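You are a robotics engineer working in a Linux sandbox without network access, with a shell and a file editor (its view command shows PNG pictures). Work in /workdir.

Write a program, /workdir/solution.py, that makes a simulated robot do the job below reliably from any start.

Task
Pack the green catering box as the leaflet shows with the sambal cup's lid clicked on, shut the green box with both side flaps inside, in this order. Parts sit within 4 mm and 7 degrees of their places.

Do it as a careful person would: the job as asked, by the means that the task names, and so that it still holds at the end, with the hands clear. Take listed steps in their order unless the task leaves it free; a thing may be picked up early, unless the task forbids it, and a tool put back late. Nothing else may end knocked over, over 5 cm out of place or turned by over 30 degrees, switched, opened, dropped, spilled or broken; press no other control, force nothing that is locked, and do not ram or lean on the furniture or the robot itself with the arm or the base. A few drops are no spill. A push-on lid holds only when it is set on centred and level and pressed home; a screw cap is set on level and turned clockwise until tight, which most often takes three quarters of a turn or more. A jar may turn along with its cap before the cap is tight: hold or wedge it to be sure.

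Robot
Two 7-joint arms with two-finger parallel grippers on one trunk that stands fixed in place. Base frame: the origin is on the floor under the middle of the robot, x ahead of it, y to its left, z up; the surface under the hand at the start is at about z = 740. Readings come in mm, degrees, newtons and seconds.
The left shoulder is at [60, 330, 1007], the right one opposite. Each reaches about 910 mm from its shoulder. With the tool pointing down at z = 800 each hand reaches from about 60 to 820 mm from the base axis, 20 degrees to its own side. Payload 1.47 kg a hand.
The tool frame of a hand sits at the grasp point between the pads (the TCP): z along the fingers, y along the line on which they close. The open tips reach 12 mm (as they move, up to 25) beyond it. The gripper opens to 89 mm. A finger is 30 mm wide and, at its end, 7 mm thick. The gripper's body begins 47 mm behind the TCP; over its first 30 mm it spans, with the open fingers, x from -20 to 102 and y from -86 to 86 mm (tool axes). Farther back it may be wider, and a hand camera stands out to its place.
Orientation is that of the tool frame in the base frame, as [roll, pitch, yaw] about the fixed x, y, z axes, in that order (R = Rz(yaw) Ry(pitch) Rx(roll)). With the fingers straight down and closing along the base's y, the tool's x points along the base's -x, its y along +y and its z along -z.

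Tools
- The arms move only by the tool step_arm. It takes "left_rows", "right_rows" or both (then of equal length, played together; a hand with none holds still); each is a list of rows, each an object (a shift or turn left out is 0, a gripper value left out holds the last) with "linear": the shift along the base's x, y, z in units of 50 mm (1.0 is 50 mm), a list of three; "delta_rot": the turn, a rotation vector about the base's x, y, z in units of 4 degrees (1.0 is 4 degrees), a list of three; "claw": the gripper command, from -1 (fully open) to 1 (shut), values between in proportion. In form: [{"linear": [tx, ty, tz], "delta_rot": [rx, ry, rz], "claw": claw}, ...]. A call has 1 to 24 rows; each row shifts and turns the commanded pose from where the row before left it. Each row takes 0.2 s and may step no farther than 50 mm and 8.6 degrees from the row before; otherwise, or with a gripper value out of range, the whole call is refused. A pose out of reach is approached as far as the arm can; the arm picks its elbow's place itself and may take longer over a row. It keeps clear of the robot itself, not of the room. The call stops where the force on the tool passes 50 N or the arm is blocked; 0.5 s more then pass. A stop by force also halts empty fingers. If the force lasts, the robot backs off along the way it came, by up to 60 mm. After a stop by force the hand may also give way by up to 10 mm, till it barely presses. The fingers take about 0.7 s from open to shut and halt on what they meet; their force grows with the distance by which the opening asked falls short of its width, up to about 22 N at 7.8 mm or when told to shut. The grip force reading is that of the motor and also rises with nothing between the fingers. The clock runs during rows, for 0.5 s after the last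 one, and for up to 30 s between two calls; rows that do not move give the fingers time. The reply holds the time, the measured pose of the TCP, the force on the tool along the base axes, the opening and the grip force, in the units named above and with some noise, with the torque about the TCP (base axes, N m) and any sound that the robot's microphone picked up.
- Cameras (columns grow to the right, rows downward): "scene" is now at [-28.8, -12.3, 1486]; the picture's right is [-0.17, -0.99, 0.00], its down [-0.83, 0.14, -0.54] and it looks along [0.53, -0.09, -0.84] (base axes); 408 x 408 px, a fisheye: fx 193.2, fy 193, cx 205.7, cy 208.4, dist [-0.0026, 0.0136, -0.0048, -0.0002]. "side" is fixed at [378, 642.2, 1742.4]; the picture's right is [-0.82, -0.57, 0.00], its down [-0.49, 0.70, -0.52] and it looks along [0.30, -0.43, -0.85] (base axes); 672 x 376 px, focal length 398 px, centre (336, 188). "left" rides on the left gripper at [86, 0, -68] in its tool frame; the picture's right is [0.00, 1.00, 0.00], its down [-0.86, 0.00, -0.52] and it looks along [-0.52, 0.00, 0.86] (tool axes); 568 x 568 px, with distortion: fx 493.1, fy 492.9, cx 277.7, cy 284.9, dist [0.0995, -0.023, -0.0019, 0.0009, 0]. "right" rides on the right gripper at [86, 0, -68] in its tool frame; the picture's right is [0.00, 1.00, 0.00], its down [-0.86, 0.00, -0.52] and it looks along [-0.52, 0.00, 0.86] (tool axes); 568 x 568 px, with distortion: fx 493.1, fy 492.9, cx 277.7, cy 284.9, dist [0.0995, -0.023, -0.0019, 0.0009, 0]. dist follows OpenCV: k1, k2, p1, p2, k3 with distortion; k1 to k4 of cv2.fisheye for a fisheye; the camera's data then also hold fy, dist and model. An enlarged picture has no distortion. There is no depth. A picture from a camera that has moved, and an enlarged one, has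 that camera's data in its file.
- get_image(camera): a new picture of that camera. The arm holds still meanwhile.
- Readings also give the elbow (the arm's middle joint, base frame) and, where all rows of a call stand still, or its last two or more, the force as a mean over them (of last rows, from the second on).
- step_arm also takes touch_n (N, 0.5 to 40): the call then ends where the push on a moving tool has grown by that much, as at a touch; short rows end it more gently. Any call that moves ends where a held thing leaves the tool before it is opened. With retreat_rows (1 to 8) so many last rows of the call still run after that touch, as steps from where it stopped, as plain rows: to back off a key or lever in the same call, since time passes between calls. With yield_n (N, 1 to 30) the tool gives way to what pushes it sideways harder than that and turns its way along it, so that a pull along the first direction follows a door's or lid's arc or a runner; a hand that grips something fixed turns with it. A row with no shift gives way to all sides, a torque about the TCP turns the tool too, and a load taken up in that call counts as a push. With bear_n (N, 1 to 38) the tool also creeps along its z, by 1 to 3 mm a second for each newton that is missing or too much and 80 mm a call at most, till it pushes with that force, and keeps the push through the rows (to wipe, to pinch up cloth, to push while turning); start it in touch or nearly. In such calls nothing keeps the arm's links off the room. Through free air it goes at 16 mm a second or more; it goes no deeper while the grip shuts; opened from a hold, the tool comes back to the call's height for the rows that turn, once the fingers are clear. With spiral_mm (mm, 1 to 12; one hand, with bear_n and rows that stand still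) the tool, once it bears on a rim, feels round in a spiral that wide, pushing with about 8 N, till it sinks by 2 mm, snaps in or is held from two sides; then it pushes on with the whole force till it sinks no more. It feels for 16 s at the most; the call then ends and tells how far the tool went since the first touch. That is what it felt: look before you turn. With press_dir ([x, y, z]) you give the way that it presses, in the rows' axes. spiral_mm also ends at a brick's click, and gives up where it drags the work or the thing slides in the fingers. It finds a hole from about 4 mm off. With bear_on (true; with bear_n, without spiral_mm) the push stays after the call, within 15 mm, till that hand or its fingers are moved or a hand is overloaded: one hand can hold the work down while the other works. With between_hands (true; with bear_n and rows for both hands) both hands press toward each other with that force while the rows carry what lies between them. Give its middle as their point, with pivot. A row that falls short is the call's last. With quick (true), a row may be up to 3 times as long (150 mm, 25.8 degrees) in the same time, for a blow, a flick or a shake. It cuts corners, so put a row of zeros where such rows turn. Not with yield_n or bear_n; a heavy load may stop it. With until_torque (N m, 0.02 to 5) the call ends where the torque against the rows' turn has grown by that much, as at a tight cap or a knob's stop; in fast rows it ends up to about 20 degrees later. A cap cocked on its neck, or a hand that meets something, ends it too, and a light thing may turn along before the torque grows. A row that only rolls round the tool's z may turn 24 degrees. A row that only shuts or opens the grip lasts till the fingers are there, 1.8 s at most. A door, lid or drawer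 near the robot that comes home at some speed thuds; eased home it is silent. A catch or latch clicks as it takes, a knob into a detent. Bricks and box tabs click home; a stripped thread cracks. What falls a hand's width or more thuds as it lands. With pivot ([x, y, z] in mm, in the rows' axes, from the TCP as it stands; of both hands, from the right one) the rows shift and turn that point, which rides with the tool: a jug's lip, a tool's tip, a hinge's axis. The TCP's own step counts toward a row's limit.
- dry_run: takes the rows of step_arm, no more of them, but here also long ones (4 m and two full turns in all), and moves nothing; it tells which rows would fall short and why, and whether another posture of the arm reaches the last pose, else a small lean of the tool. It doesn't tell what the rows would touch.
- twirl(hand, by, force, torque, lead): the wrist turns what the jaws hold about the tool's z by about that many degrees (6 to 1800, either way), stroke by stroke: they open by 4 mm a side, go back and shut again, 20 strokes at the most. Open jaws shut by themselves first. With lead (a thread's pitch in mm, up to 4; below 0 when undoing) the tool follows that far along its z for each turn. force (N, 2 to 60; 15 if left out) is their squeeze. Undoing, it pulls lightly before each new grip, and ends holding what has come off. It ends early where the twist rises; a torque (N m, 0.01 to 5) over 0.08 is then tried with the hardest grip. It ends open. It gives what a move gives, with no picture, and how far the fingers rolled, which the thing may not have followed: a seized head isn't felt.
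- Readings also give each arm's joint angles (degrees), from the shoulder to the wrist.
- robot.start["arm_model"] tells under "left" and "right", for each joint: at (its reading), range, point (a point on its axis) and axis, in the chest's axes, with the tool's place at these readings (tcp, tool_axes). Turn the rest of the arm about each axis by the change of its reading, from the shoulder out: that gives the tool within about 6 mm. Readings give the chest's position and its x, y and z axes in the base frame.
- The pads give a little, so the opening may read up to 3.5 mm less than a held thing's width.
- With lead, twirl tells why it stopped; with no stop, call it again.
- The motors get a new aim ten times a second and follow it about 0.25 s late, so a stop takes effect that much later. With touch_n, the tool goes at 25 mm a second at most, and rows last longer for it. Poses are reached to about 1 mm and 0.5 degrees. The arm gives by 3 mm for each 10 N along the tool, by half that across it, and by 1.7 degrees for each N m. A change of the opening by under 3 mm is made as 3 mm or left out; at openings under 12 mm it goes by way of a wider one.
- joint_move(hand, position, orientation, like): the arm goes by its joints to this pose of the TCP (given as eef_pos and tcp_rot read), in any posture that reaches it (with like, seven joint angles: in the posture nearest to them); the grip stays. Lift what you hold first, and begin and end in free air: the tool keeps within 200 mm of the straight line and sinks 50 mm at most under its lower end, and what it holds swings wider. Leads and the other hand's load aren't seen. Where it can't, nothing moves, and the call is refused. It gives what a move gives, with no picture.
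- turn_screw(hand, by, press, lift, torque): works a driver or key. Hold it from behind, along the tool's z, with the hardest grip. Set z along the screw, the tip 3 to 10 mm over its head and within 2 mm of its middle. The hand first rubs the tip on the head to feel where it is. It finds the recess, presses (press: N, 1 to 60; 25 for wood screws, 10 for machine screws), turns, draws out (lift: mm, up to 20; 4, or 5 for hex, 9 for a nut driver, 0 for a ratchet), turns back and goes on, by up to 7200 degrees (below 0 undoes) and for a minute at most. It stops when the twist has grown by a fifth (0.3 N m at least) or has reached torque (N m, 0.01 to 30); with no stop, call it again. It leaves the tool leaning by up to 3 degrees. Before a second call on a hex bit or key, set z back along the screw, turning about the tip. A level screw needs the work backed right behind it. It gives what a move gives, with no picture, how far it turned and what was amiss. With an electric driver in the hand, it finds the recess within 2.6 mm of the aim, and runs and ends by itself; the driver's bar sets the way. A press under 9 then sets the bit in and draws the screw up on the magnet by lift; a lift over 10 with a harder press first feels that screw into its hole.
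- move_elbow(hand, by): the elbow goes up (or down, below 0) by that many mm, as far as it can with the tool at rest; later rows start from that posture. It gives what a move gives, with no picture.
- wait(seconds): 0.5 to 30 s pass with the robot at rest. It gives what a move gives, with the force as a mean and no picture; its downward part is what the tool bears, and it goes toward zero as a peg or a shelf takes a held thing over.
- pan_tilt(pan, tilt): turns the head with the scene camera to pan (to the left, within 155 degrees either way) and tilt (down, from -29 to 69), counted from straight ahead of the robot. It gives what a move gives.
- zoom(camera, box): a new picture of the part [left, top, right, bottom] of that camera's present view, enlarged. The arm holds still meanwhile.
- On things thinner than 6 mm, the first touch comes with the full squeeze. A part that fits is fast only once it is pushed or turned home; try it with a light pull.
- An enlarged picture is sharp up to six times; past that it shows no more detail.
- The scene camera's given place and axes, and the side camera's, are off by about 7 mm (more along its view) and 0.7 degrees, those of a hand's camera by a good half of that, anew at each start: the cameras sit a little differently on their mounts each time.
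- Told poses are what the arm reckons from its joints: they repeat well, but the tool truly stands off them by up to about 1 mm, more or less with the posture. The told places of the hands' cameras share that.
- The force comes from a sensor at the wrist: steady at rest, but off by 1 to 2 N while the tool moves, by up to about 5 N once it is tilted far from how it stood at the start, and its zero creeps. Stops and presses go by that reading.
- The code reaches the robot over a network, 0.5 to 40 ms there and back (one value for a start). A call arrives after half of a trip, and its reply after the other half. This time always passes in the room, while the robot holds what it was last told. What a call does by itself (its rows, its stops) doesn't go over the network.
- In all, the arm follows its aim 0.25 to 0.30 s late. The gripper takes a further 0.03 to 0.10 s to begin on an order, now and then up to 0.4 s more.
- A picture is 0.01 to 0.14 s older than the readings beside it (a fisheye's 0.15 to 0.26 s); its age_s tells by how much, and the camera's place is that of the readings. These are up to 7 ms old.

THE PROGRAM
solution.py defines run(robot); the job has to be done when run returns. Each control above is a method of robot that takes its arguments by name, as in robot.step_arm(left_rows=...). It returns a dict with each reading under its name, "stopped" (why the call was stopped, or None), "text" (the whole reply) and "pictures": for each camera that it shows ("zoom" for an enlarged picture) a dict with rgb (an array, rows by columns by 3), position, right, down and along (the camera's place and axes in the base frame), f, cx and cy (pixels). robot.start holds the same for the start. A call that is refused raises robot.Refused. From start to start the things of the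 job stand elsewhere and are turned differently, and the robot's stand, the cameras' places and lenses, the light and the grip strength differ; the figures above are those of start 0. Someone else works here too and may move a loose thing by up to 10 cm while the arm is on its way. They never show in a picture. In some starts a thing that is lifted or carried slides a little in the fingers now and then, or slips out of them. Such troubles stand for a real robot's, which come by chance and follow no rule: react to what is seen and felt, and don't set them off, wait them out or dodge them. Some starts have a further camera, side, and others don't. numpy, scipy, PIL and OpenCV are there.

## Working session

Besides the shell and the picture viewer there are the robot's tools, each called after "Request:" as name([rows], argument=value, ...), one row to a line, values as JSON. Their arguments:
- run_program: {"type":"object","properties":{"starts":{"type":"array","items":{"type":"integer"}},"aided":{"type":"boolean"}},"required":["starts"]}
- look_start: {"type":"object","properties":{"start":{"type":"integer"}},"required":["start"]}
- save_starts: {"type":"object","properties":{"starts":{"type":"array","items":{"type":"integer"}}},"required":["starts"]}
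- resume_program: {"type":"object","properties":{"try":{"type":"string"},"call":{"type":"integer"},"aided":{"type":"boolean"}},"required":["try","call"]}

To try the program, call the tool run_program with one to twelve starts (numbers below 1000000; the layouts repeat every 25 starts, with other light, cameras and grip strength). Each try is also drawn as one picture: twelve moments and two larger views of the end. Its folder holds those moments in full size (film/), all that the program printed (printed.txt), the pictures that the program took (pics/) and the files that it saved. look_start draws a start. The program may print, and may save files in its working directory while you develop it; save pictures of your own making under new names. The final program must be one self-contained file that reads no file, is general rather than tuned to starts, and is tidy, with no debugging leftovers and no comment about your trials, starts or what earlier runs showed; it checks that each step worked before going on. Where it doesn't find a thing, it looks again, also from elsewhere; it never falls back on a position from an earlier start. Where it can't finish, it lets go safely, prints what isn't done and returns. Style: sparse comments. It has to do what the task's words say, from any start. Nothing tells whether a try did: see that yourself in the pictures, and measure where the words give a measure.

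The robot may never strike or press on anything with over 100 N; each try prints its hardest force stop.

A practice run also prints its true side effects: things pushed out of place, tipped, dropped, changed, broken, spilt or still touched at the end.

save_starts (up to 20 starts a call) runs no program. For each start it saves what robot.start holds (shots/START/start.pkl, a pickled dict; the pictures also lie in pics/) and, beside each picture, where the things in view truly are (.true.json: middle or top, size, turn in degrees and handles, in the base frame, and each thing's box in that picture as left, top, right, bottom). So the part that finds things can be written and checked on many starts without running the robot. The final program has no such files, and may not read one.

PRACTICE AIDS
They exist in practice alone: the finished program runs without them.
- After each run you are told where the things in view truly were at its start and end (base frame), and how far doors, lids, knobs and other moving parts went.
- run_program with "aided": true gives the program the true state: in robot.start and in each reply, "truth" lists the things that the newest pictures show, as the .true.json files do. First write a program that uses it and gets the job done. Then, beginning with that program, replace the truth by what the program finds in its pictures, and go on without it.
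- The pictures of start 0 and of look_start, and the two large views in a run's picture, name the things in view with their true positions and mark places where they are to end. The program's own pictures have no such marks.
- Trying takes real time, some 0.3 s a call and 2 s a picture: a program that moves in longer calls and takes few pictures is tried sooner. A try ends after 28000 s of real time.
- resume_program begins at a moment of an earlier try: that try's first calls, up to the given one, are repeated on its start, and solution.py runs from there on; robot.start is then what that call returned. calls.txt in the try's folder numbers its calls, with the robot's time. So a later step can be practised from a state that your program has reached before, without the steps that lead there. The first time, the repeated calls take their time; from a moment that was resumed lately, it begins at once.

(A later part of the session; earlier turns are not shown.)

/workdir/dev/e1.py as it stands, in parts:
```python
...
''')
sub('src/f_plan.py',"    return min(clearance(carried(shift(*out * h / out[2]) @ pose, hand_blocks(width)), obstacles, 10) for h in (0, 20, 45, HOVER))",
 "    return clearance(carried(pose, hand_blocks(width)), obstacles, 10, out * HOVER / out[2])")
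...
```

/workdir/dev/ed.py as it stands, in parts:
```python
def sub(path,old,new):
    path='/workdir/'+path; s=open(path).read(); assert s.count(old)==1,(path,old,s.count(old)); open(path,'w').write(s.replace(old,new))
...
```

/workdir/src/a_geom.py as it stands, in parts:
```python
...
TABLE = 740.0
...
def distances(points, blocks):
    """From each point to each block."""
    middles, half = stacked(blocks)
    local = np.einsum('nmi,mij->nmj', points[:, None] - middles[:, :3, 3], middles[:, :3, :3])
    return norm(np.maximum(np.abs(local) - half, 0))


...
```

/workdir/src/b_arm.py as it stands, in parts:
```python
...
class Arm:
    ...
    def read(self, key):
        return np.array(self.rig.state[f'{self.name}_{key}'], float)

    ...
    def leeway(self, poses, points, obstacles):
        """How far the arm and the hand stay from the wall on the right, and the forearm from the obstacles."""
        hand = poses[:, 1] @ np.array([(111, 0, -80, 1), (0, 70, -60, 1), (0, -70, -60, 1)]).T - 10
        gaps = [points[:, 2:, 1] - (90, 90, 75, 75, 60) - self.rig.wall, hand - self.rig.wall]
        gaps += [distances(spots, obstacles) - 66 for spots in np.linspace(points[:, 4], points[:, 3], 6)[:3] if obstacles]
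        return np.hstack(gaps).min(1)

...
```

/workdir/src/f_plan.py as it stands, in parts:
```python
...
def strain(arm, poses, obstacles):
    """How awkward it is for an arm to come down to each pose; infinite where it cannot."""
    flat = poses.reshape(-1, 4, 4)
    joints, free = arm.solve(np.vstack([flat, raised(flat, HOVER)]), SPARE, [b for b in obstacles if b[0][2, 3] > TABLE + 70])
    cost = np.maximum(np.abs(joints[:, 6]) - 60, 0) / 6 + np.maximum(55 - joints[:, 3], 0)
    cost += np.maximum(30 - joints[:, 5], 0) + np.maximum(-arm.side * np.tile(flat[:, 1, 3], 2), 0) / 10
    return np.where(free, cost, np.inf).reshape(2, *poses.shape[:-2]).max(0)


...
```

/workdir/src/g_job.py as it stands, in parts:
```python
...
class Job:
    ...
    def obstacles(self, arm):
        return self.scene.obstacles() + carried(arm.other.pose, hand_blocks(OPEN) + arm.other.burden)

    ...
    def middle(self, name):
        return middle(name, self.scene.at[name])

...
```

```bash
cd /workdir && cat src/g_job.py | sed -n 1,360p
```

```text
# ---------------------------------------------------------------- the job

SEEN = 0.5
HOLLOW_SEEN = 0.14
TRIES = 8
PATIENCE = 4500
SLIPPED = 'left the tool'
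NEAR_VIEWS = slice(2, 6)


class Job:
    def __init__(self, robot):
        self.rig, self.scene = Rig(robot), Scene()
        self.arms, self.eyes = self.rig.arms, Eyes(self.rig, self.scene)
        self.overview, self.lost = [], []

    # ------------------------------------------------------------ getting about

    def obstacles(self, arm):
        return self.scene.obstacles() + carried(arm.other.pose, hand_blocks(OPEN) + arm.other.burden)

    def follow(self, paths, **options):
        """Plays the arms' paths. Where a load is said to have slipped but is still there, it goes on."""
        while True:
            stopped = self.rig.play({arm: np.array([arm.pose, *poses]) for arm, poses in paths.items()}, **options)
            if not stopped or SLIPPED not in stopped:
                return stopped
            for arm in paths:
                self.check_load(arm)
            row = np.argmin(sum(np.array([apart(pose, arm.pose) + 4 * norm(turn_between(pose, arm.pose)) for pose in poses])
                                for arm, poses in paths.items()))
            paths = {arm: poses[row:] for arm, poses in paths.items()}

    def step(self, arm, *stops, step=40.0, **options):
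        self.unhindered(self.follow({arm: arm.path([arm.pose, *stops], step)[1:]}, **options))

    def unhindered(self, stopped):
        if stopped:
            raise Trouble(stopped)

    def settle(self, arm, goal):
        for _ in range(3):
            if apart(arm.pose, goal) > 0.3:
                self.step(arm, goal)

    def swing(self, arm, goal):
        self.unhindered(arm.swing(goal, arm.solve(goal)[0][0]))

    def straighten(self, arm):
        """Turns the elbow back upright, in steps so small that the tool stays where it is."""
        pose, joints = arm.pose, arm.read('joint angles')[None]
        for swivel in np.linspace(joints[0, 2], 0, int(abs(joints[0, 2]) + 17) // 13)[1:]:
            joints[0, 2] = swivel
            joints = arm.converge(joints, pose[None], 10)[0]
            if arm.swing(pose, joints[0]):
                self.check_load(arm)

    def lead(self, arm, *stops):
        """Goes through the stops in straight lines, with the elbow kept up."""
        poses = arm.path([arm.pose, *stops], 28 if arm.load else 40)[1:]
        while len(poses):
            self.straighten(arm)
            rows = arm.steady_rows(poses)
            self.unhindered(self.follow({arm: poses[:rows]}))
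            poses = poses[rows:]
        self.straighten(arm)

    def travel(self, arm, *goals, alone=True):
        """Goes to the first of the goals that can be reached: with a load low and level, without one by the joints."""
        if alone:
            self.park(arm.other)
        obstacles, body = self.obstacles(arm), hand_blocks(arm.width) + arm.burden
        for (margin, spare), goal in itertools.product(((10, 0), (4, -4)), np.array(goals)[arm.solve(goals)[1]][:4]):
            if not arm.load and can_swing(arm, goal, obstacles):
                return self.swing(arm, goal)
            stops = route(arm, arm.pose, goal, body, obstacles, self.scene.at.get('box', shift(450)) if arm.load else None, margin, spare)
            if stops and arm.load:
                return self.lead(arm, *stops)
            while stops:
                k = next((k for k in reversed(range(len(stops))) if can_swing(arm, stops[k], obstacles)), None)
                self.lead(arm, stops[0]) if k is None else self.swing(arm, stops[k])
                stops = stops[(k or 0) + 1:]
            if stops is not None:
                return None
        if arm.load or not alone or apart(arm.pose, arm.rest) < 20:
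            if arm.pose[2, 3] > TABLE + 330 or not arm.solve(raised(arm.pose, 40), -25)[1][0]:
                raise Trouble(f'the {arm.name} hand has no free way')
            self.step(arm, raised(arm.pose, 40), step=20, touch_n=5)
            return self.travel(arm, *goals, alone=alone)
        self.park(arm)
        return self.travel(arm, *goals)

    def park(self, arm):
        if apart(arm.pose, arm.rest) > 20:
            self.travel(arm, arm.rest, alone=False)

    def back_off(self, arm):
        height = TABLE + HOVER + 45 - arm.pose[2, 3]
        if height > 5:
            self.step(arm, raised(arm.pose, height), step=20)

    def creep(self, arm, depth, idle, done, steps=25):
        """Goes down by depth a step, or up, without dragging sideways, until done(force) holds."""
        start = arm.pose
        for _ in range(steps):
            force = arm.force - idle
            if done(force[2]):
                return True
            self.step(arm, shift(*0.1 * force[:2], arm.pose[2, 3] - start[2, 3] - depth) @ start)
        return False

    # ------------------------------------------------------------ looking

    def middle(self, name):
        return middle(name, self.scene.at[name])

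    def look(self, arm, point, distance=300, slant=0, turn=0, screens=()):
        """A picture of a point from about that side, past the screens if that can be done."""
        tries = itertools.product((0, 50, 110), (0, 8, -8, 16, -16, 26, -26, -45), (0, 25, -25, 50, -50, 80, -80))
        poses = np.array([viewpoint(point, distance + d, arm.azimuth(point) + turn + t, slant + s)
                          for d, s, t in sorted(tries, key=lambda k: k[0] / 4 + 2 * abs(k[1]) + abs(k[2]) / 3)])
        obstacles = self.scene.obstacles()
        poses = [pose for pose in poses[arm.solve(poses, SPARE, obstacles)[1]] if clearance(carried(pose, hand_blocks(OPEN)), obstacles, 40) > 30]
        if not poses:
            raise OutOfSight(f'the {arm.name} camera cannot get there')
        self.travel(arm, *sorted(poses, key=lambda pose: hidden(screens, np.array([point]), (pose @ MOUNT)[:3, 3])[0]))
        if arm.width < OPEN - 5:
            arm.grip(OPEN)
        return self.eyes.snap(arm)

    def survey(self):
        """Looks over the table, the far side first: that draws the elbows in, away from the wall."""
        left, right = self.arms
        views = self.overview = []
        stations = [(arm, viewpoint([x, arm.side * y, TABLE], 500, 0, slant))
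                    for x, y, slant in ((690, 280, 3), (590, 280, 12), (420, 250, 0)) for arm in self.arms]
        for arm, pose in stations + [(left, viewpoint([450, 0, TABLE], 500, -30)), (right, viewpoint([720, 0, TABLE], 480, 25, 5))]:
            if len(views) >= len(stations):
                self.swing(arm.other, arm.other.rest)
            self.swing(arm, pose)
            views.append(self.eyes.snap(arm))
        self.eyes.balance(views)
        self.eyes.calibrate(views[NEAR_VIEWS], {})
        for _ in range(2):
            for name in THINGS:
                if name not in self.scene.at:
                    self.accept(name, self.eyes.search(name, views)[0], 0.6)
            self.eyes.calibrate(views[NEAR_VIEWS], {name: views for name in self.scene.at if name != 'rice'})
        for name in THINGS:
            if name not in self.scene.at:
                self.hunt(name, np.array([560, 0, TABLE]))
        self.scene.dishes = [block((-72, 72), (-72, 72), (-4, 8), self.scene.at[name]) for name in FOODS]
        self.rig.wall = min(NEAREST_WALL, *(pose[1, 3] - 110 for pose in self.scene.at.values()))

    def free_arm(self, point):
        """The empty hand that is best placed to look at a point."""
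        return min(self.arms, key=lambda arm: 1e4 * bool(arm.load) - arm.side * point[1] + 0.15 * norm(arm.pose[:3, 3] - point))

    def hunt(self, name, around):
        """Looks for a thing from ever more places, beginning at around."""
        spots = [np.array([x, y, TABLE]) for x in (400, 570, 740) for y in range(-450, 451, 180)]
        spots.sort(key=lambda spot: norm(spot - around))
        views, allowed, best = [], np.ones(GRID.shape[:2], bool), NO_FIT
        screens = carried(self.scene.at['box'], self.scene.shape('box')) if name != 'box' and 'box' in self.scene.at else []
        for spot, slant in [(around, 25), (around, 0)] + list(zip(spots, itertools.cycle((0, 25)))):
            with contextlib.suppress(Trouble):
                views.append(self.look(self.free_arm(spot), [*spot[:2], TABLE + 15], 420, slant, 0, screens))
            if len(views) < 2:
                continue
            fit = self.eyes.search(name, views, [np.eye(4)] + LYING.get(name, []) * (name == 'cup'), allowed=allowed)[0]
            if name == 'box':
                guesses = [pose for pose in (fit.pose, self.scene.at.get(name)) if pose is not None]
                fit = max([fit] + [self.eyes.fit_box(views, pose) for pose in guesses], key=lambda fit: fit.agreement * min(fit.shown, 0.6))
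            elif fit.agreement > 0.2:
                allowed &= norm(GRID - middle(name, fit.pose)[:2]) > 25
                fit = self.examine(name, middle(name, fit.pose), screens)
            best = max(best, fit, key=lambda fit: fit.agreement)
            if self.accept(name, best, 0.65 - 0.01 * len(views), hinges=name == 'box'):
                return
        raise Trouble(f'the {name} was not found')

    def examine(self, name, point, screens):
        """Looks closely, from several sides, at what may be the thing."""
        arm, views = self.free_arm(point), []
        for slant, turn in ((35, -80), (38, 0), (35, 80), (0, 0)):
            with contextlib.suppress(Trouble):
                views.append(self.look(arm, point, 240 + SIZE[name][0] / 2, slant, turn, screens))
        fit = self.eyes.locate(name, views, point)
        if name == 'cap' and fit.agreement > SEEN and max(self.eyes.hollow_up(views, fit.pose), default=0) > HOLLOW_SEEN:
            return fit._replace(pose=fit.pose @ shift(z=10) @ ry(180))
        return fit

    def accept(self, name, fit, enough=SEEN, hinges=False):
        if fit.agreement > enough:
            self.scene.move(name, fit.pose)
            self.scene.hinges = fit.hinges if hinges else self.scene.hinges
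            self.lost = [other for other in self.lost if other != name]
        return fit.agreement > enough

    def update(self, name, views, spread=UPRIGHT, enough=SEEN):
        """Corrects the belief about a thing; False if the views do not show it there."""
        return self.accept(name, self.eyes.fit(name, views, self.scene.at[name], spread), enough)

    def miss(self, name, complaint='is not where it was'):
        self.lost.append(name)
        return Trouble(f'the {name} {complaint}')

    def register(self, view):
        """Brings the box and all that is in it into line with a near view."""
        return self.accept('box', self.eyes.fit('box', [view], self.scene.at['box'], NEARBY, riders=self.scene.contents()), 0.35)

    def look_into_box(self):
        point = self.middle('box') - (20, 0, 0)
        arm = min(self.arms, key=lambda arm: 1e4 * bool(arm.load) + norm(arm.pose[:3, 3] - point))
        return [self.look(arm, point, 280, slant, turn * arm.side) for slant, turn in ((20, -25), (0, 30))]

    def inspect(self):
        """Takes stock of the box and of what is in it."""
        views, at = self.look_into_box(), self.scene.at
        if not self.update('box', views):
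            raise self.miss('box')
        for view in views:
            view.tool = at['box'] @ inv(self.eyes.fit('box', [view], at['box'], NEARBY).pose) @ view.tool
        contents = self.scene.contents()
        for name in contents:
            if name == 'liner' and len(contents) > 1:
                self.update(name, views, NEARBY, 0.3)
            elif not (name == 'cup' and self.scene.capped or self.update(name, views)):
                self.lost.append(name)

    def look_round_box(self):
        """Finds how the box stands and how far its lid and flaps are turned."""
        first = self.free_arm(self.middle('box'))
        views = [self.look(arm, self.middle('box'), 380, 0, turn) for arm in (first, first.other) for turn in (-70, 0, 70)]
        if not self.accept('box', self.eyes.fit_box(views, self.scene.at['box']), hinges=True):
            raise self.miss('box')
        return views

    # ------------------------------------------------------------ handling

    def check_load(self, arm, view=None):
        """Makes sure that what a hand should hold is still in it."""
        if not arm.load:
            return
        name, pose = arm.load.name, arm.pose @ arm.load.pose
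        if name in FOODS:
            view = view or self.eyes.snap(arm)
            held = self.eyes.fit(name, [view], view.tool @ arm.load.pose, BETWEEN_PADS, axes=view.tool).agreement > 0.25
        else:
            held = arm.width > (arm.load.way.grip.width + 2 * arm.load.way.grip.squeeze) / 3
        if not held:
            arm.load = None
            self.scene.fallen.add(name)
            self.scene.move(name, raised(level(pose), TABLE - pose[2, 3]))
            if self.scene.inside(name) and apart(self.scene.at[name], self.scene.target(name)) < 35:
                self.scene.move(name, self.scene.target(name))
            raise self.miss(name, 'slipped out of the fingers')

    def close_on(self, arm, name, grip):
        """Shuts the fingers on a thing, on food no harder than it needs; False if it is not between them."""
        arm.grip(grip.squeeze)
        if name not in FOODS:
            return (grip.width + 2 * grip.squeeze) / 3 < arm.width < grip.width + 3
        for _ in range(5):  # the fingers may overshoot by 3 mm, which breaks tofu that is already squeezed
            force = arm.read('finger_force')
            self.rig.call('wait', seconds=0.5)
            if (force + arm.read('finger_force')) / 2 > (0.8 if name == 'tofu' else 2):
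                return abs(arm.width - grip.width) < 5
            if arm.width < grip.width - 3:
                break
            arm.grip(arm.width - 2)
        return False

    def take(self, name, way):
        """Grips a thing where it lies."""
        arm, hold, at = way.arm, way.turn @ way.grasp, self.scene.at
        inside, before = self.scene.inside(name), at[name]

        def see(views):
            if inside:
                self.register(views[0])
            if not self.update(name, views, enough=0.35 if name in self.scene.fallen else SEEN) or apart(before, at[name]) > 10:
                raise self.miss(name)

        views = []
        with contextlib.suppress(OutOfSight):
            if not inside:
                slant = 25 if tilt_of(at[name] @ hold) < 165 else 0
                views.append(self.look(arm, self.middle(name), 400 if name == 'box' else 300, slant, 0, self.scene.blocks(name)))
                see(views)
        arm.grip(way.grip.approach)
        self.scene.failed.append(at[name] @ hold)
        self.travel(arm, hover(at[name], hold, way.out))
        see([self.eyes.snap(arm)] + (views if name == 'box' or tilt_of(at[name] @ hold) < 140 else []))
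        goal = at[name] @ hold
        self.step(arm, shift(*45 * way.out) @ goal)
        try:
            stopped = self.follow({arm: arm.path([arm.pose, goal], 10)[1:]}, touch_n=5)
            if apart(arm.pose, goal) > 7:
                self.unhindered(stopped)
            self.settle(arm, raised(goal, 2 if stopped else 0))
            fit = self.eyes.fit(name, [self.eyes.snap(arm)], at[name], NEARBY)
            if name not in ('box', 'liner') and fit.shown > 0.15 and fit.agreement < 0.25:
                raise self.miss(name)
            if not self.close_on(arm, name, way.grip):
                arm.grip(way.grip.approach)
                raise self.miss(name, 'is not between the fingers')
        except Trouble:
            self.lost.append(name)
            self.step(arm, hover(at[name], hold, way.out), step=20)
            raise
        self.scene.failed.pop()
        origin = at.pop(name) @ way.turn
        arm.load = Load(name, inv(arm.pose) @ origin, self.scene.shape(name), origin, way)

    def box_stands(self, watcher):
        """Whether the resting hand sees the box where it is believed to be."""
        view = self.eyes.snap(watcher)
        fit = self.eyes.fit('box', [view], self.scene.at['box'])
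        return fit.agreement > SEEN and apart(fit.pose, self.scene.at['box']) < 8

    def aim(self, arm, spot):
        """The tool's pose for letting go of the load: in its place, or else at a spot on the table."""
        name = arm.load.name
        return (self.scene.target(name) @ GRIP[name].drop if spot is None else raised(spot, 1)) @ inv(arm.load.pose)

    def sight(self, arm, spot, anew=True):
        """Looks at the load in the fingers, and past it at its place."""
        view, name, pose = self.eyes.snap(arm), arm.load.name, arm.load.pose
        self.check_load(arm, view)
        if name == 'cap' or name in FOODS:
            fit = self.eyes.fit(name, [view], view.tool @ pose, BETWEEN_PADS if name == 'cap' else ALONG_PADS, axes=view.tool)
            if fit.agreement > SEEN:
                arm.load = arm.load._replace(pose=inv(view.tool) @ fit.pose)
        if spot is None and anew and (name == 'liner' or not self.register(view)) and not self.box_stands(arm.other):
            raise self.miss('box')
        return view

    def bring(self, arm, spot):
        """Lifts the load and carries it to just above its goal."""
        name, grasp = arm.load.name, inv(arm.load.pose)
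        if arm.pose[2, 3] < hover(arm.load.origin, grasp)[2, 3]:
            self.step(arm, hover(arm.pose @ arm.load.pose, grasp, arm.load.way.out), step=20)
        self.check_load(arm)
        above = hover(self.aim(arm, spot) @ arm.load.pose, grasp)
        capping = name == 'cap' and spot is None and not self.scene.clicked
        aside = [shift(*(-d * unit(above[:3, 0] * (1, 1, 0)))) @ above for d in (40, 25)]
        self.travel(arm, *(aside if capping and tilt_of(above) < 165 else []), above)
        view = self.sight(arm, spot)
        if capping and not self.update('cup', [view], NEARBY, 0.4):
            raise self.miss('cup')
        low = raised(self.aim(arm, spot), 20)
        self.step(arm, hover(low @ arm.load.pose, inv(arm.load.pose)), low, step=20)
        if name != 'liner' and spot is None:
            self.sight(arm, spot, not capping)
        self.settle(arm, raised(self.aim(arm, spot), 20))

    def put(self, arm, spot=None):
```

```bash
cd /workdir && cat src/g_job.py | sed -n 360,690p
```

```text
    def put(self, arm, spot=None):
        """Sets the load down in its place, or else at a spot on the table, and lets go."""
        name, grip, goal = arm.load.name, arm.load.way.grip, self.aim(arm, spot)
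        if name == 'cap' and spot is None and not self.scene.clicked:
            self.click(arm, goal)
        else:
            stopped = self.follow({arm: arm.path([arm.pose, goal], 10)[1:]}, touch_n=5)
            if arm.pose[2, 3] - goal[2, 3] > (8 if spot is None else 20):
                self.unhindered(stopped)
        self.scene.move(name, self.scene.target(name) if spot is None else spot)
        arm.grip(grip.release if spot is None else max(grip.approach, min(grip.release + 10, OPEN)))
        arm.load = None
        self.step(arm, arm.pose @ shift(z=-12), raised(arm.pose @ shift(z=-12), HOVER - 12), step=20)

    def click(self, arm, goal):
        """Feels for the cup's rim with the cap, finds where the cap drops over it, and presses it home."""
        self.step(arm, raised(goal, 12) @ shift(5))
        idle = arm.force
        if not self.creep(arm, 1, idle, lambda force: force > 1.5, 12):
            raise Trouble('the cap does not meet the cup')
        rim = arm.pose[2, 3]
        for x, y, _ in np.vstack([(0, 0, 0), ring(1.7, 0, 7)[[0, 3, 4, 1, 6, 2, 5]], ring(3.3, 0, 11)]):
            over = shift(*rz(yaw_of(goal))[:2, :2] @ (x, y), rim + 1.5 - goal[2, 3]) @ goal
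            self.step(arm, raised(arm.pose, 4 * (arm.force[2] - idle[2] > 1)), over)
            self.settle(arm, over)
            self.step(arm, raised(over, -4))
            if arm.pose[2, 3] < rim - 1.5 and arm.force[2] - idle[2] < 2:
                break
        else:
            raise Trouble('the cap does not go over the rim')
        self.press_home(arm, idle, 19)

    def press_home(self, arm, idle, most):
        self.rig.heard = ''
        self.creep(arm, 1.5, idle, lambda force: force > most or 'snap' in self.rig.heard)
        self.creep(arm, -2, idle, lambda force: force < 2.5)
        self.scene.clicked = 'snap' in self.rig.heard

    def plan(self, name, goal):
        if name in ('box', 'liner') or self.scene.stands(name):
            return best_transfer(self.arms, self.scene, name, goal) or best_transfer(self.arms, self.scene, name, goal, 3)
        return None

    def move(self, name, way, spot):
        self.take(name, way)
        self.bring(way.arm, spot)
        self.put(way.arm, spot)

    def carry(self, name, spot=None):
        """Takes a thing to its place, or else to a spot on the table; if need be, by way of other spots."""
        goal = self.scene.target(name) if spot is None else spot
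        for _ in range(5):
            way = self.plan(name, goal)
            if way:
                return self.move(name, way, spot)
            if not self.set_aside(name, goal) and not self.rescue(name):
                break
        raise self.miss(name, 'is out of reach')

    def set_aside(self, name, goal=None, reserved=()):
        """Puts a thing on a free spot, from where it can go to its goal; False if there is none."""
        found = []
        if name in ('box', 'liner') or self.scene.stands(name) and can_pick(self.arms, self.scene, name):
            for spot in side_spots(self.scene, name, reserved)[:150]:
                way = best_transfer(self.arms, self.scene, name, spot)
                onward = way and (goal is None or best_transfer(self.arms, self.scene.after(name, spot), name, goal))
                if onward:
                    found.append((way.cost + (goal is not None and onward.cost) + 2 * len(found), len(found), way, spot))
                    if min(found)[0] < 15 + 6 * len(found):
                        break
        if found:
            self.move(name, *min(found)[2:])
        return bool(found)

    def rescue(self, name):
        """Gets a thing that lies on its side, or in a tight place, upright onto the free table; False if it cannot."""
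        plan = name in STEADY and rescue_plan(self.arms, self.scene, name)
        if plan:
            self.move(name, *plan)
            self.hunt(name, self.middle(name))
        return bool(plan)

    def nudge(self, name):
        """Takes a thing that is nearly in its place, and shifts it there."""
        ways = transfers(self.arms, self.scene, name, self.scene.target(name), 1)
        if ways:
            self.take(name, ways[0])
            self.settle(ways[0].arm, raised(self.aim(ways[0].arm, None), 1.5))
            self.put(ways[0].arm)
        return bool(ways)

    def rest_fingers(self, name):
        """Brings the shut fingers down to just above a thing in the box. Returns the arm, if one can."""
        way = finger_rest(self.arms, self.scene, name)
        if not way:
            return None
        arm, pose = way
        arm.grip(0)
        self.travel(arm, raised(pose, TABLE + HOVER + 10 - pose[2, 3] + tip(0)))
        if not self.follow({arm: arm.path([arm.pose, raised(pose, 5)], 10)[1:]}, touch_n=2):
            self.settle(arm, raised(pose, 5))
        return arm

    def lift_fingers(self, arm):
        self.step(arm, raised(arm.pose, 6), raised(arm.pose, 60), step=20)

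    def slide(self, name):
        """Rests the shut fingers lightly on a thing in the box, and draws it to its place."""
        arm = self.rest_fingers(name)
        if arm:
            if self.creep(arm, 0.9, arm.force, lambda force: force > (1.2 if name == 'tofu' else 2), 14):
                (offset, turn), centre = self.scene.remedy(name), shift(*self.middle(name))
                self.unhindered(self.follow({arm: [shift(*k * offset) @ centre @ rz(k * turn) @ inv(centre) @ arm.pose
                                                   for k in np.linspace(0, 1, 6)[1:]]}))
            self.lift_fingers(arm)
        return bool(arm)

    def press_cap(self):
        """Presses on the middle of a cap that lies on the cup but has not clicked."""
        arm = self.rest_fingers('cap')
        if arm:
            self.press_home(arm, arm.force, 30)
            self.lift_fingers(arm)

    def insist(self, action):
        """Repeats an action until it works, taking stock anew after each mishap."""
        for attempt in range(TRIES):
            try:
                if attempt:
                    self.recover()
                return action()
            except Trouble as trouble:
                if attempt == TRIES - 1 or self.rig.state['time'] > PATIENCE:
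                    raise
                print(f'Trying again: {trouble}')

    def unload(self, arm):
        """Puts a load back where it came from, or else sets it down on whatever lies below."""
        with contextlib.suppress(Trouble):
            if arm.load and arm.load.way.out is UP:
                self.bring(arm, arm.load.origin)
                self.put(arm, arm.load.origin)
        if arm.load:
            name, pose, grip = arm.load.name, arm.pose @ arm.load.pose, arm.load.way.grip
            self.follow({arm: arm.path([arm.pose, raised(arm.pose, TABLE - pose[2, 3])], 15)[1:]}, touch_n=3)
            self.scene.move(name, arm.pose @ arm.load.pose)
            self.lost.append(name)
            arm.grip(grip.approach)
            arm.load = None
            self.back_off(arm)

    def recover(self):
        for arm in self.arms:
            self.back_off(arm)
        for arm in self.arms:
            self.unload(arm)
        for name in sorted(set(self.lost), key=lambda name: (name != 'box', self.lost.index(name))):
            self.hunt(name, self.middle(name))
        if self.scene.contents() and max(self.scene.hinges[1:]) < 20:
            self.inspect()

    # ------------------------------------------------------------ the steps

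    def set_box(self):
        """Stands the box where both hands can shut it."""
        choices = []
        for spot, in_way in itertools.islice(box_spots(self.arms, self.scene), 5):
            if spot is self.scene.at['box'] or transfers(self.arms, self.scene, 'box', spot, enough=1) or in_way:
                hard = 0 if in_way else hard_things(self.arms, self.scene, spot)
                choices.append((hard + 1.5 * len(in_way), len(choices), spot, in_way))
                if not hard:
                    break
        if not choices:
            raise Trouble('there is no room for the box')
        spot, in_way = min(choices)[2:]
        stays = spot is self.scene.at['box']
        for name in in_way:
            if not self.set_aside(name, reserved=box_room(spot, self.scene.hinges[0])):
                self.rescue(name)
                raise Trouble(f'the {name} is in the way of the box')
        if not stays:
            self.carry('box', spot)

    def measure_box(self):
        """Looks at the box from all round with both hands, which also tells better how their cameras sit."""
        lid, views = self.scene.hinges[0], self.look_round_box()
        if self.scene.hinges[0] > lid + 6:
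            self.set_box()
            views = self.look_round_box()
        still = [name for name in ('liner', 'cap', 'cup', 'tofu', 'drumstick')
                 if self.eyes.fit(name, self.overview, self.scene.at[name], NEARBY).agreement > SEEN]
        self.eyes.calibrate(views + self.overview[NEAR_VIEWS], {'box': views, **{name: self.overview for name in still}})

    def correct(self, name):
        """Sets right a thing that sits off its place in the box; False if there is nothing to be done."""
        shifted, turned = self.scene.error(name)
        if name == 'liner':
            return self.scene.contents() == [name] and (shifted > 1.6 or turned > 1.2) and self.nudge(name)
        if name in FOODS and turned > 4.5 and self.nudge(name):
            return True
        offset, turn = self.scene.remedy(name)
        return name != 'cup' and (norm(offset) > 1.7 or abs(turn) > 3.5) and self.slide(name)

    def pack(self, name):
        """Puts a thing in its place, and sees that all in the box sits well."""
        due = ORDER[:ORDER.index(name) + 1]
        for thing in due:
            if not self.scene.packed(thing):
                self.carry(thing)
                self.inspect()
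                if thing == 'cap' and self.scene.capped and not self.scene.clicked:
                    self.press_cap()
                    self.inspect()
        for attempt in range(4):
            for thing in due:
                if thing in self.lost or not self.scene.packed(thing):
                    raise Trouble(f'the {thing} is not in its place')
            if attempt == 3 or not [thing for thing in due if self.correct(thing)]:
                break
            self.inspect()

    def fold_flap(self, arm):
        """Straddles a flap with the fingers and turns it in."""
        scene, hinge = self.scene, 1 + (arm.side < 0)
        box, lid, fold = scene.at['box'], scene.hinges[0], scene.hinges[hinge]
        arm.grip(34)
        self.travel(arm, *(box @ fork(-arm.side, lid, fold, 34, back) for back in (70, 50)), alone=False)
        fit = self.eyes.fit('box', [self.eyes.snap(arm)], box, NEARBY)
        if fit.agreement < 0.3:
            raise self.miss('box')
        self.step(arm, box @ fork(-arm.side, lid, fold, 34), step=20, touch_n=4)
        arm.grip(3.5)
        self.unhindered(self.follow({arm: [box @ fork(-arm.side, lid, f) for f in np.linspace(fold, FOLDED, 15)]}))
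        scene.hinges[hinge] = FOLDED

    def tuck_in(self):
        """Folds both flaps and lowers the lid until they are inside the box."""
        (left, right), box, lid = self.arms, self.scene.at['box'], self.scene.hinges[0]
        try:
            self.fold_flap(left)
            left.grip(12)
            self.step(left, box @ fork(-1, lid, FOLDED, 12, aside=4.25))
            self.fold_flap(right)
            idle = right.force
            right.grip(0)
            if right.read('finger_force') < 10:
                right.grip(12)
                right.grip(0)
            if right.width < 0.15 or not self.creep(right, 1, idle, lambda force: force > 5, 8):
                raise Trouble('the flap is not between the fingers')
            angle, lower = lid, 0.0
            for angles in np.linspace(lid, HALF_SHUT, 21)[1:].reshape(5, 4):  # the pinching hand keeps the box down on the table
                sunk = (box @ fork(1, angle, FOLDED))[2, 3] - right.pose[2, 3] + lower
                self.unhindered(self.follow({left: [box @ fork(-1, a, FOLDED, 12, aside=4.25) for a in angles],
                                             right: [raised(box, -sunk) @ fork(1, a, FOLDED) for a in angles]}))
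                self.scene.hinges[0] = angle = angles[-1]
                lower = np.clip((6 + idle[2] - right.force[2]) / 3, -1.5, 1.5)
        finally:
            self.unfork()

    def unfork(self):
        """Draws both hands off the flaps."""
        box, lid = self.scene.at['box'], self.scene.hinges[0]
        for arm in self.arms:
            if apart(arm.pose, arm.rest) > 20 and arm.width < 14:
                arm.grip(14)
        self.scene.hinges[1:] = np.minimum(self.scene.hinges[1:], 92 if lid < 65 else SPRUNG)
        for arm in self.arms:
            if apart(arm.pose, arm.rest) > 20:
                clear = arm.pose @ shift(z=-80)
                self.step(arm, clear, *[box @ lid_frame(a) @ inv(box @ lid_frame(lid)) @ clear
                                        for a in np.linspace(lid, max(lid, 85), 3)[1:]], step=20)
                self.park(arm)

    def get_behind_lid(self, start, end):
        """Brings the shut fingers to the lid's back; returns the arm and its way along the lid's arc."""
        arm, box = self.rig.right, self.scene.at['box']
        way = [box @ shift(*apply(lid_frame(a), (0, -125, 0))) @ pinch((0, 15.5, 0), 90, 0, 0) for a in np.linspace(start, end, 18)]
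        arm.grip(0)
        self.travel(arm, way[0])
        return arm, way[1:]

    def raise_lid(self):
        """Bends a lid that hangs too far back upright again."""
        arm, way = self.get_behind_lid(self.scene.hinges[0] + 22, 80)
        self.unhindered(self.follow({arm: way + way[::-1]}))
        self.scene.hinges[0] = LID_AT_REST
        self.step(arm, raised(arm.pose, 70))

    def press_lid(self):
        arm, way = self.get_behind_lid(70, 2)
        idle = arm.force
        self.unhindered(self.follow({arm: way}))
        self.creep(arm, 1.5, idle, lambda force: force > 3, 8)
        self.scene.hinges[:] = 0, 97, 97
        self.back_off(arm)

    def shut(self):
        self.look_round_box()
        if self.scene.hinges[0] > LID_AT_REST and not can_shut(self.arms, self.scene.at['box'], self.scene.hinges[0] + 2):
            self.raise_lid()
            self.look_round_box()
        if self.scene.hinges[0] > 80:
            self.tuck_in()
            self.look_round_box()
        if self.scene.hinges[0] > 65 or min(self.scene.hinges[1:]) < 80:
            raise Trouble('the flaps are not both inside')
        self.press_lid()
        self.look_round_box()
        if self.scene.hinges[0] > 4:
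            raise Trouble('the lid stands open')

    def withdraw(self):
        """Lets go of whatever is held, and takes both hands clear."""
        for action, arm in itertools.product((self.back_off, self.unload, self.park), self.arms):
            with contextlib.suppress(Trouble):
                action(arm)


def run(robot):
    job = Job(robot)
    steps = {'find the things': job.survey, 'stand the box ready': job.set_box, 'measure the box': job.measure_box,
             **{f'pack the {name}': functools.partial(job.pack, name) for name in ORDER}, 'shut the box': job.shut}
    try:
        for title in list(steps):
            job.insist(steps[title])
            del steps[title]
        print('The box is packed and shut.')
    except Trouble as trouble:
        print(f'Giving up: {trouble}. Not done: {", ".join(steps)}.')
    job.withdraw()
```

```bash
cd /workdir && python3 - <<'EOF'
exec(open('dev/ed.py').read())
sub('src/b_arm.py','''        """How far the arm and the hand stay from the wall on the right, and the forearm from the obstacles."""
        hand = poses[:, 1] @ np.array([(111, 0, -80, 1), (0, 70, -60, 1), (0, -70, -60, 1)]).T - 10
        gaps = [points[:, 2:, 1] - (90, 90, 75, 75, 60) - self.rig.wall, hand - self.rig.wall]
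        gaps += [distances(spots, obstacles) - 66 for spots in np.linspace(points[:, 4], points[:, 3], 6)[:3] if obstacles]
''','''        """How far the arm and the hand stay from the wall on the right, and the forearm from the tall things ahead."""
        hand = poses[:, 1] @ np.array([(111, 0, -80, 1), (0, 70, -60, 1), (0, -70, -60, 1)]).T - 10
        tall = [(middle, half) for middle, half in obstacles if middle[2, 3] > TABLE + 70 and middle[0, 3] > 200]
        gaps = [points[:, 2:, 1] - (90, 90, 75, 75, 60) - self.rig.wall, hand - self.rig.wall]
        gaps += [distances(spots, tall) - 66 for spots in np.linspace(points[:, 4], points[:, 3], 6)[:3] if tall]
''')
sub('src/f_plan.py','SPARE, [b for b in obstacles if b[0][2, 3] > TABLE + 70])','SPARE, obstacles)')
EOF
export OMP_NUM_THREADS=1 OPENBLAS_NUM_THREADS=1
(timeout 560 python3 dev/p3.py 0 2 4 6 8 10 12 14 16 18 20 22 24 > /tmp/p3a.txt 2>&1 &
timeout 560 python3 dev/p3.py 1 3 5 7 9 11 13 15 17 19 21 23 > /tmp/p3b.txt 2>&1; wait); cat /tmp/p3a.txt /tmp/p3b.txt | sort -n | cut -c1-200
```

```text
0 box [402   0] -90 n1 h0  box:l0/0 lin:l0/0 dru:l0/-19 4s ric:l270/0 cup:r180/0 cap:l330/26 tof:r90/0 tem:r90/0 cuc:r180/12
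1 box [466  35] -90 n1 h0  box:l270/0 lin:l180/0 dru:l0/0 ric:l270/0 cup:l0/12 cap:r180/0 tof:r90/0 tem:r90/0 cuc:r180/12
2 box [370   0] -90 n5 h1  box:l0/0 lin:l0/0 dru:l0/0 ric:l270/0 cup:r180/-12 cap:l0/0 h38 12s tof:r90/0 tem:r90/0 cuc:r180/12
3 box [466   0] -75 n1 h0  box:r180/0 lin:l0/0 dru:l0/-19c70 ric:l270/0 cup:r180/0 cap:r150/0 tof:r90/0 tem:r90/0 cuc:r180/12
4 box [402   0] -90 n5 h1  box:l0/0 lin:NONE dru:l0/-11 ric:l270/0 cup:l0/0 cap:r150/0 tof:r270/12 tem:r90/0 cuc:r180/12
5 box [434   0] -90 n1 h0 ['liner'] box:r270/0 lin:NONE dru:l0/0 ric:l270/0 cup:r180/0 cap:r180/0 tof:r90/0 tem:r90/0 cuc:r180/12
6 box [466   0] -90 n1 h0  box:r180/0 lin:l0/0 dru:l0/0 ric:l270/0 cup:r180/0 cap:r180/0 tof:r90/0 tem:r90/0 cuc:r180/12
7 box [434   0] -90 n1 h0  box:l0/0 lin:l180/0 dru:l0/0 ric:l270/0 cup:r180/0 cap:r180/0 tof:r270/12 tem:r90/0 cuc:r180/20
8 box [434 -35] -90 n1 h0  box:r180/0 lin:l180/0 dru:l0/0 ric:l90/26 cup:r180/0 cap:r180/32 tof:r270/12 tem:r270/12 cuc:r180/12
9 box [434 -35] -90 n1 h0  box:l0/0 lin:l180/0 dru:l0/0 ric:l270/0 cup:r180/20 cap:r180/0 tof:r90/0 tem:r90/0 cuc:r180/12
10 box [466   0] -75 n5 h0 ['liner'] box:l270/0 lin:l270/-12c72 dru:l0/-11 ric:l270/0 cup:r180/0 cap:r150/0 tof:r90/0 tem:r90/12 cuc:r180/12
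11 box [466   0] -105 n3 h0  box:l0/0 lin:l0/0 dru:l0/0 ric:l270/0 cup:r180/0 cap:r30/26 tof:r270/12 tem:r90/12 cuc:r0/12
12 box [466   0] -90 n1 h0  box:r180/0 lin:l0/0 dru:l0/0 ric:l270/0 cup:r180/0 cap:r150/0 tof:r90/12 tem:r90/12 cuc:r180/12
13 box [434  35] -75 n1 h0 ['liner'] box:l0/0 lin:l180/-20 dru:l0/0 h76 9s ric:l270/0 cup:r180/0 cap:r180/26 tof:r90/0 tem:r90/0 cuc:r180/12
14 box [434 -35] -90 n5 h1  box:r180/0 lin:l0/0 dru:l0/0 ric:l270/0 cup:r180/0 cap:r150/0 tof:r270/26 tem:r90/12 cuc:NONE
15 box [434 -35] -90 n3 h0  box:r180/0 lin:l0/0 dru:l0/0 ric:l270/0 cup:r180/-12 cap:r180/0 tof:r270/26 tem:r270/26 cuc:r180/26
16 box [498   0] -105 n1 h0  box:l180/0 lin:l0/0 dru:l0/0c75 ric:l270/0 cup:r180/0 cap:r180/0 tof:r90/0 tem:r270/0 cuc:r180/12
17 box [434 -70] -105 n1 h0  box:r180/0 lin:l0/0 dru:l0/0c71 ric:l270/0 cup:r180/0 h69 13s cap:r180/0 h38 tof:r90/0 h23 7s tem:r270/12 cuc:r180/12
18 box [434   0] -90 n1 h0  box:r180/0 lin:r180/12 dru:l0/0 ric:l270/0 cup:r180/0 cap:r150/0 tof:r270/20 tem:r90/12 cuc:r180/26
19 box [434  35] -90 n2 h0  box:l0/0 lin:l0/0 dru:l0/-11 ric:l270/0 cup:l0/0 cap:r180/0 tof:r270/20 tem:r90/12 cuc:r180/26
20 box [434 -35] -105 n1 h0  box:l0/0 lin:l180/0 dru:l0/-11 ric:l270/0 cup:l0/12 cap:r150/0 h83 11s tof:r270/12 5s tem:r270/12 cuc:r180/12
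21 box [466  35] -90 n1 h0  box:l0/0 lin:l180/0 dru:l0/-11 ric:l270/0 cup:r180/0 cap:r180/20 tof:r90/0 tem:r90/0 cuc:r180/12
22 box [498   0] -90 n4 h0 ['liner'] box:r0/0 lin:l270/-12 dru:l0/0 ric:l270/0 cup:r180/0 cap:r180/0 tof:r90/12 tem:r90/12 cuc:r180/12
23 box [402   0] -90 n5 h1  box:r180/0 lin:l0/0 dru:l0/-19 ric:l270/0 cup:r30/20 cap:r180/0 tof:r90/0 tem:r90/0 cuc:r180/-12
24 box [402   0] -90 n1 h0  box:l180/0 lin:l0/0 dru:l0/-11 h28 ric:l270/-12 cup:l0/0 cap:r180/12 tof:r90/0 tem:r90/0 cuc:r180/12
```

```bash
cd /workdir && cat dev.sh mk.sh dev/wrap.py dev/g.sh dev/lg.sh && ./dev.sh
```

```text
#!/bin/bash
cd /workdir; cat src/*.py dev/wrap.py "$@" > solution.py; python3 -m py_compile solution.py
#!/bin/bash
cd /workdir; cat "$@" > solution.py; python3 -m py_compile solution.py


# ================= dev only
import pickle, time as _time, traceback
np.set_printoptions(precision=1, suppress=True, linewidth=200)
SHORT={'green catering box':'box','divided liner':'liner','paper rice parcel':'rice','fried drumstick':'drumstick','sambal cup':'cup','sambal cup lid':'cap','fried tofu':'tofu','fried tempeh':'tempeh','baby cucumber':'cucumber'}
BEGAN=_time.time(); WALL=[2100]
TRACE=open('trace.txt','w'); TR={}; HELD=set(); LOG=open('log.txt','w'); SHOTS=[]; J=[None]; NC=[0]; CTX=[]
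def log(*a): print(f"[{NC[0]} {J[0].rig.state['time']:.0f}]",*a,file=LOG,flush=True)
def tpose(n):
    t=TR[n]; return shift(*t['centre'][:2],t['centre'][2]-t['size'][2]/2)@rz(t['yaw'])
def terr(n,P):
    if n not in TR or P is None: return ''
    T=tpose(n); per=360 if n in('box','liner','drumstick') else 180
    d=apply(P,(0,0,TR[n]['size'][2]/2))-TR[n]['centre']; d=d@level(P)[:3,:3]
    return f"err {d} "+('' if n in ROUND else f"{(yaw_of(P)-yaw_of(T)+per/2)%per-per/2:.1f}")
KNOWN={'stopped','text','time','chest position','chest axes','head pan, tilt','truth','arm_model','pictures'}|{h+'_'+k for h in('left','right') for k in('eef_pos','tcp_rot','contact_force','mean force','ft_torque','grip_width','finger_force','joint angles','elbow')}|{'taken'}|{h+" joints allow a turn about the tool's z of" for h in('left','right')}; SAID=set()
def joints(): return ' '.join(a.name[0]+str(a.read('joint angles').round().astype(int).tolist()).replace(' ','') for a in J[0].arms)
_call=Rig.call
def call(self,tool,**k):
    if _time.time()-BEGAN>WALL[0]: raise RuntimeError('wall time is up')
    t0=self.state['time']; r=_call(self,tool,**k); NC[0]+=1
    if tool!='get_image':
        hs=[a for a in self.arms if a.name+'_rows' in k or k.get('hand')==a.name]
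        print(NC[0],'/'.join(CTX[-2:]),tool[:5],max([len(k.get(a.name+'_rows',[])) for a in self.arms]),f"{r['time']-t0:.1f}s",*[f"{a.name[0]} {a.pose[:3,3].round(1)} {a.read('joint angles').round().astype(int).tolist()} w{a.width} g{a.read('finger_force')} F{a.force}" for a in hs],file=TRACE,flush=True)
    for t in r.get('truth') or []:
        n=SHORT.get(t['name'],t['name']); o=TR.get(n)
        if o and n in SIZE and n not in HELD and not any(a.load and a.load.name==n for a in self.arms) and norm(np.subtract(t['centre'],o['centre']))>8: log('  MOVED',n,o['centre'],'->',t['centre'],t['yaw'],t['tilt'],'/'.join(CTX))
        if n in HELD and not any(a.load and a.load.name==n for a in self.arms): HELD.discard(n)
        TR[n]=t
    HELD.update(a.load.name for a in self.arms if a.load)
    if r.get('stopped'): log('STOP',tool,r['stopped'][:200],joints())
    extra=set(r)-KNOWN
    lines=[l for l in r['text'].split('\n') if l and l.split(':')[0] not in KNOWN and not l.startswith('stopped')]
    for l in lines:
        key=''.join(c for c in l if not c.isdigit())[:40]
        if key not in SAID or 'sound' in l or 'hear' in l: SAID.add(key); log('TEXT',tool,l[:260])
    return r
Rig.call=call
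_snap=Eyes.snap
def snap(self,arm):
    v=_snap(self,arm); v.index=len(SHOTS)
    pic=dict(v.picture); pic['rgb']=cv2.imencode('.png',np.asarray(pic['rgb']))[1]
    SHOTS.append(dict(hand=arm.name,pic=pic,width=arm.width,truth=dict(TR),at=dict(self.scene.at),load=arm.load and tuple(arm.load[:2]),near=v.near,hinges=self.scene.hinges.copy(),ctx=list(CTX),call=NC[0],mount=arm.mount,grey=arm.grey,packed=self.scene.contents()))
    if arm.load and arm.load.name in TR: log('  held',v.index,terr(arm.load.name,v.tool@arm.load.pose),'tilt',TR[arm.load.name].get('tilt'),arm.width,arm.read('finger_force'),'J3',arm.read('joint angles')[2])
    return v
Eyes.snap=snap
_fit=Eyes.fit
def fit(self,name,views,guess,*a,**k):
    f=_fit(self,name,views,guess,*a,**k)
    if not CTX or CTX[-1] not in('search','locate','hollow_up'): log('  fit',name,[v.index for v in views],f'{f.agreement:.2f} moved {apart(f.pose,guess):.1f}',terr(name,f.pose),f.hinges if name=='box' else '')
    return f
Eyes.fit=fit
def traced(cls,fn,after=None,quiet=False):
    f=getattr(cls,fn)
    def g(self,*a,**k):
        CTX.append(fn); t=_time.process_time()
        if not quiet: log(fn,*[x if isinstance(x,str) else x.name for x in a if isinstance(x,(str,Arm))])
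        try: r=f(self,*a,**k)
        except Trouble as e: log('TROUBLE in',fn,e); raise
        finally: CTX.pop()
        if after: after(self,r,*a)
        return r
    setattr(cls,fn,g)
traced(Eyes,'search',lambda s,r,n,v,*a:log('  search',n,len(v),f'{r[0][0]:.2f}',terr(n,r[0].pose)) if 'locate' not in CTX else 0,True)
traced(Eyes,'calibrate',lambda s,r,*a:log('  mounts',*[np.r_[(inv(m.told_mount)@m.mount)[:3,3],10*turn_between(m.told_mount,m.mount)] for m in s.rig.arms],terr('box',s.scene.at.get('box'))))
def desc(G): return f"{round(bearing(G[:3,1])+90)%360}/{np.degrees(np.arcsin(G[2,0])):.0f}"
traced(Job,'take',lambda s,r,n,w:log('  took',w.arm.name,desc(w.grasp),f'cost {w.cost:.0f} width {w.arm.width} force {w.arm.read("finger_force")}'))
traced(Eyes,'locate',lambda s,r,n,v,p:log('  LOCATE',n,[w.index for w in v],f'{r.agreement:.2f}',r.pose is not None and f"tilt {tilt_of(r.pose):.0f} true {TR.get(n,{}).get('tilt')} err {middle(n,r.pose)-TR.get(n,{}).get('centre',0)} in {s.scene.after(n,r.pose).inside(n)}"),True)
traced(Eyes,'hollow_up',lambda s,r,*a:log('  HOLLOW',np.array(r)*100,TR.get('cap',{}).get('tilt')),True)
_plan=rescue_plan
def rescue_plan(arms,scene,name,detour=True):
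    t=_time.process_time(); r=_plan(arms,scene,name,detour)
    if detour:
        pickle.dump(dict(scene=vars(scene),start=START,wall=arms[0].rig.wall,name=name),open(f'rescue_{NC[0]}.pkl','wb'))
        log('  RESCUE',name,f'{_time.process_time()-t:.0f}s',r and f"{r[0].arm.name} cost {r[0].cost:.0f} pick {desc(scene.at[name]@r[0].grasp)} place {desc(r[1]@r[0].grasp)} tilt {tilt_of(r[1]):.0f} at {r[1][:3,3]} w {r[0].grip.width:.0f}/{r[0].grip.approach:.0f} out {r[0].out}")
    return r
for fn in ('survey','rescue','unload','bring','put','hunt','set_aside','set_box','shut','inspect','nudge','slide','click','press_cap','look_round_box','unfork','recover','tuck_in','press_lid','raise_lid'): traced(Job,fn)
def result(n):
    if n not in TR or 'box' not in TR: return '?'
    B=tpose('box'); want=Scene(); want.at['box']=B; want.at['liner']=want.target('liner'); want.at['cup']=want.target('cup'); W=want.target(n); per=360 if n in('liner','drumstick') else 180
    return f"{n[:4]}{apply(inv(W),TR[n]['centre'])-(0,0,TR[n]['size'][2]/2)}"+('' if n in ROUND else f"{(TR[n]['yaw']-yaw_of(B)+per/2)%per-per/2:.0f}")
def packed(s,r,n):
    log('  ALL',*[result(m) for m in s.scene.contents()])
    log('  RESULT',result(n),'believed',s.scene.error(n),joints()); pickle.dump(dict(wall=s.rig.wall,at=s.scene.at,trodden=s.scene.trodden,hinges=s.scene.hinges,clicked=s.scene.clicked,dishes=s.scene.dishes,mounts=[(a.mount,a.told_mount,a.grey) for a in s.arms],start=START),open(f'state_{NC[0]}.pkl','wb'))
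traced(Job,'pack',packed)
_grip=Arm.grip
def peek(arm,tag):
    n=arm.load.name; J[0].eyes.snap(arm)
    if n in TR and n!='box': log('  '+tag,result(n),'tilt',TR[n]['tilt'],'box',TR['box']['centre'],TR['box']['yaw'],result('liner'),'lid',TR.get('box lid',{}).get('now'),'hand',arm.name[0],desc(inv(arm.load.pose)))
def grip(self,w):
    let=self.load and TR and CTX and CTX[-1]=='put'
    if let: peek(self,'BEFORE')
    r=_grip(self,w)
    if let: J[0].rig.call('wait',seconds=0.5); peek(self,'AFTER')
    if w<55 and w!=GRIP['box'].approach and w not in(18,44,40) and CTX and CTX[-1] in ('take','tuck_in','press_lid'): log('  grip',w,self.width,self.read('finger_force'))
    return r
Arm.grip=grip
_creep=Job.creep
def creep(self,arm,depth,idle,done,*a):
    z=arm.pose[:3,3]; n=NC[0]; r=_creep(self,arm,depth,idle,done,*a); log('  creep',depth,r,NC[0]-n,arm.pose[:3,3]-z,arm.force-idle,self.rig.heard[-30:]); return r
Job.creep=creep
_check=Job.check_load
def check_load(self,arm,view=None):
    if not arm.load: return
    n=arm.load.name; P=arm.pose@arm.load.pose; O=arm.load.origin
    try: return _check(self,arm,view)
    except Trouble:
        J[0].rig.call('wait',seconds=1); J[0].rig.call('get_image',camera='scene'); J[0].eyes.snap(arm); t=TR.get(n,{})
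        log('  SLIP',n,CTX,'from',O[:3,3],'at',P[:3,3],'lies',t.get('centre'),t.get('yaw'),'tilt',t.get('tilt'),t.get('foot_top_z'),'box',self.scene.at.get('box',np.eye(4))[:2,3]); raise
Job.check_load=check_load
_swing=Arm.swing
def swing(self,pose,like):
    q=self.read('joint angles'); r=_swing(self,pose,like)
    if np.abs(self.read('joint angles')-like).max()>25: log('  POSTURE',self.name,q.round(),'like',like.round(),'got',self.read('joint angles').round(),pose[:3,3].round())
    return r
Arm.swing=swing
_travel=Job.travel
def travel(self,arm,*goals,**k):
    try: return _travel(self,arm,*goals,**k)
    except Trouble as e:
        if 'no free way' in str(e):
            log('  NOWAY',arm.name,arm.pose[:3,3],joints(),goals[0][:3,3],len(goals)); pickle.dump(dict(scene=vars(self.scene),state={k:v for k,v in self.rig.state.items() if k!='pictures'},arm=arm.name,goals=goals,wall=self.rig.wall,load=arm.load and tuple(arm.load[:4])+(None,)),open(f'noway_{NC[0]}.pkl','wb'))
        raise
Job.travel=travel
_init=Job.__init__
def init(self,robot): _init(self,robot); J[0]=self
Job.__init__=init
_run=run
def run(robot):
    global START
    START={k:v for k,v in robot.start.items() if k!='pictures'}; START['pictures']={h:robot.start['pictures'][h] for h in ('left','right') if h in robot.start.get('pictures',{})}
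    t=_time.process_time()
    try: _run(robot)
    except Exception: log(traceback.format_exc()); print(traceback.format_exc()[-300:])
    pickle.dump(dict(shots=SHOTS,start=START),open('shots.pkl','wb'))
    print(f"t={J[0].rig.state['time']:.0f} cpu={_time.process_time()-t:.0f}",*([result(n) for n in ORDER] if TR else []))
#!/bin/bash
# short digest of a run's logs
for d in /workdir/runs/$1_start${2:-*}; do echo "== ${d##*_start} $(( ($(stat -c %Y $d/log.txt)-$(stat -c %Y $d/solution.py))/60 ))min"
grep -E "LOCATE|HOLLOW|RESCUE|SLIP|NOWAY|TROUBLE in (pack|shut|set_box|recover)|MOVED|POSTURE|Error" $d/log.txt | grep -v "slipped out" | sed -E "s/\['pack', //; s/ from \[[^]]*\]//; s/ \[7[0-9.]*, [0-9.]*\] box.*//; s/ out \[.*//; s/\.0([], ])/\1/g; s/  +/ /g; s/^\[([0-9]+) [0-9]+\]/\1/" | cut -c1-130 | head -${N:-24}; done
#!/bin/bash
# lg.sh run start pattern before after : the log round the first match
grep -m${M:-1} -E -B${4:-6} -A${5:-6} "$3" /workdir/runs/$1_start$2/log.txt | sed -E "s/\.0([], ])/\1/g; s/\. / /g; s/\.\]/]/g; s/  +/ /g; s/\[ /[/g; s/^\[([0-9]+) [0-9]+\]/\1/; s/the force on the tool changed.*tool got/TOUCH/; s/; the commanded pose is now the measured one//" | grep -vE "^[0-9]+ (unload|recover|TROUBLE in pack)" | cut -c1-${W:-150}
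```

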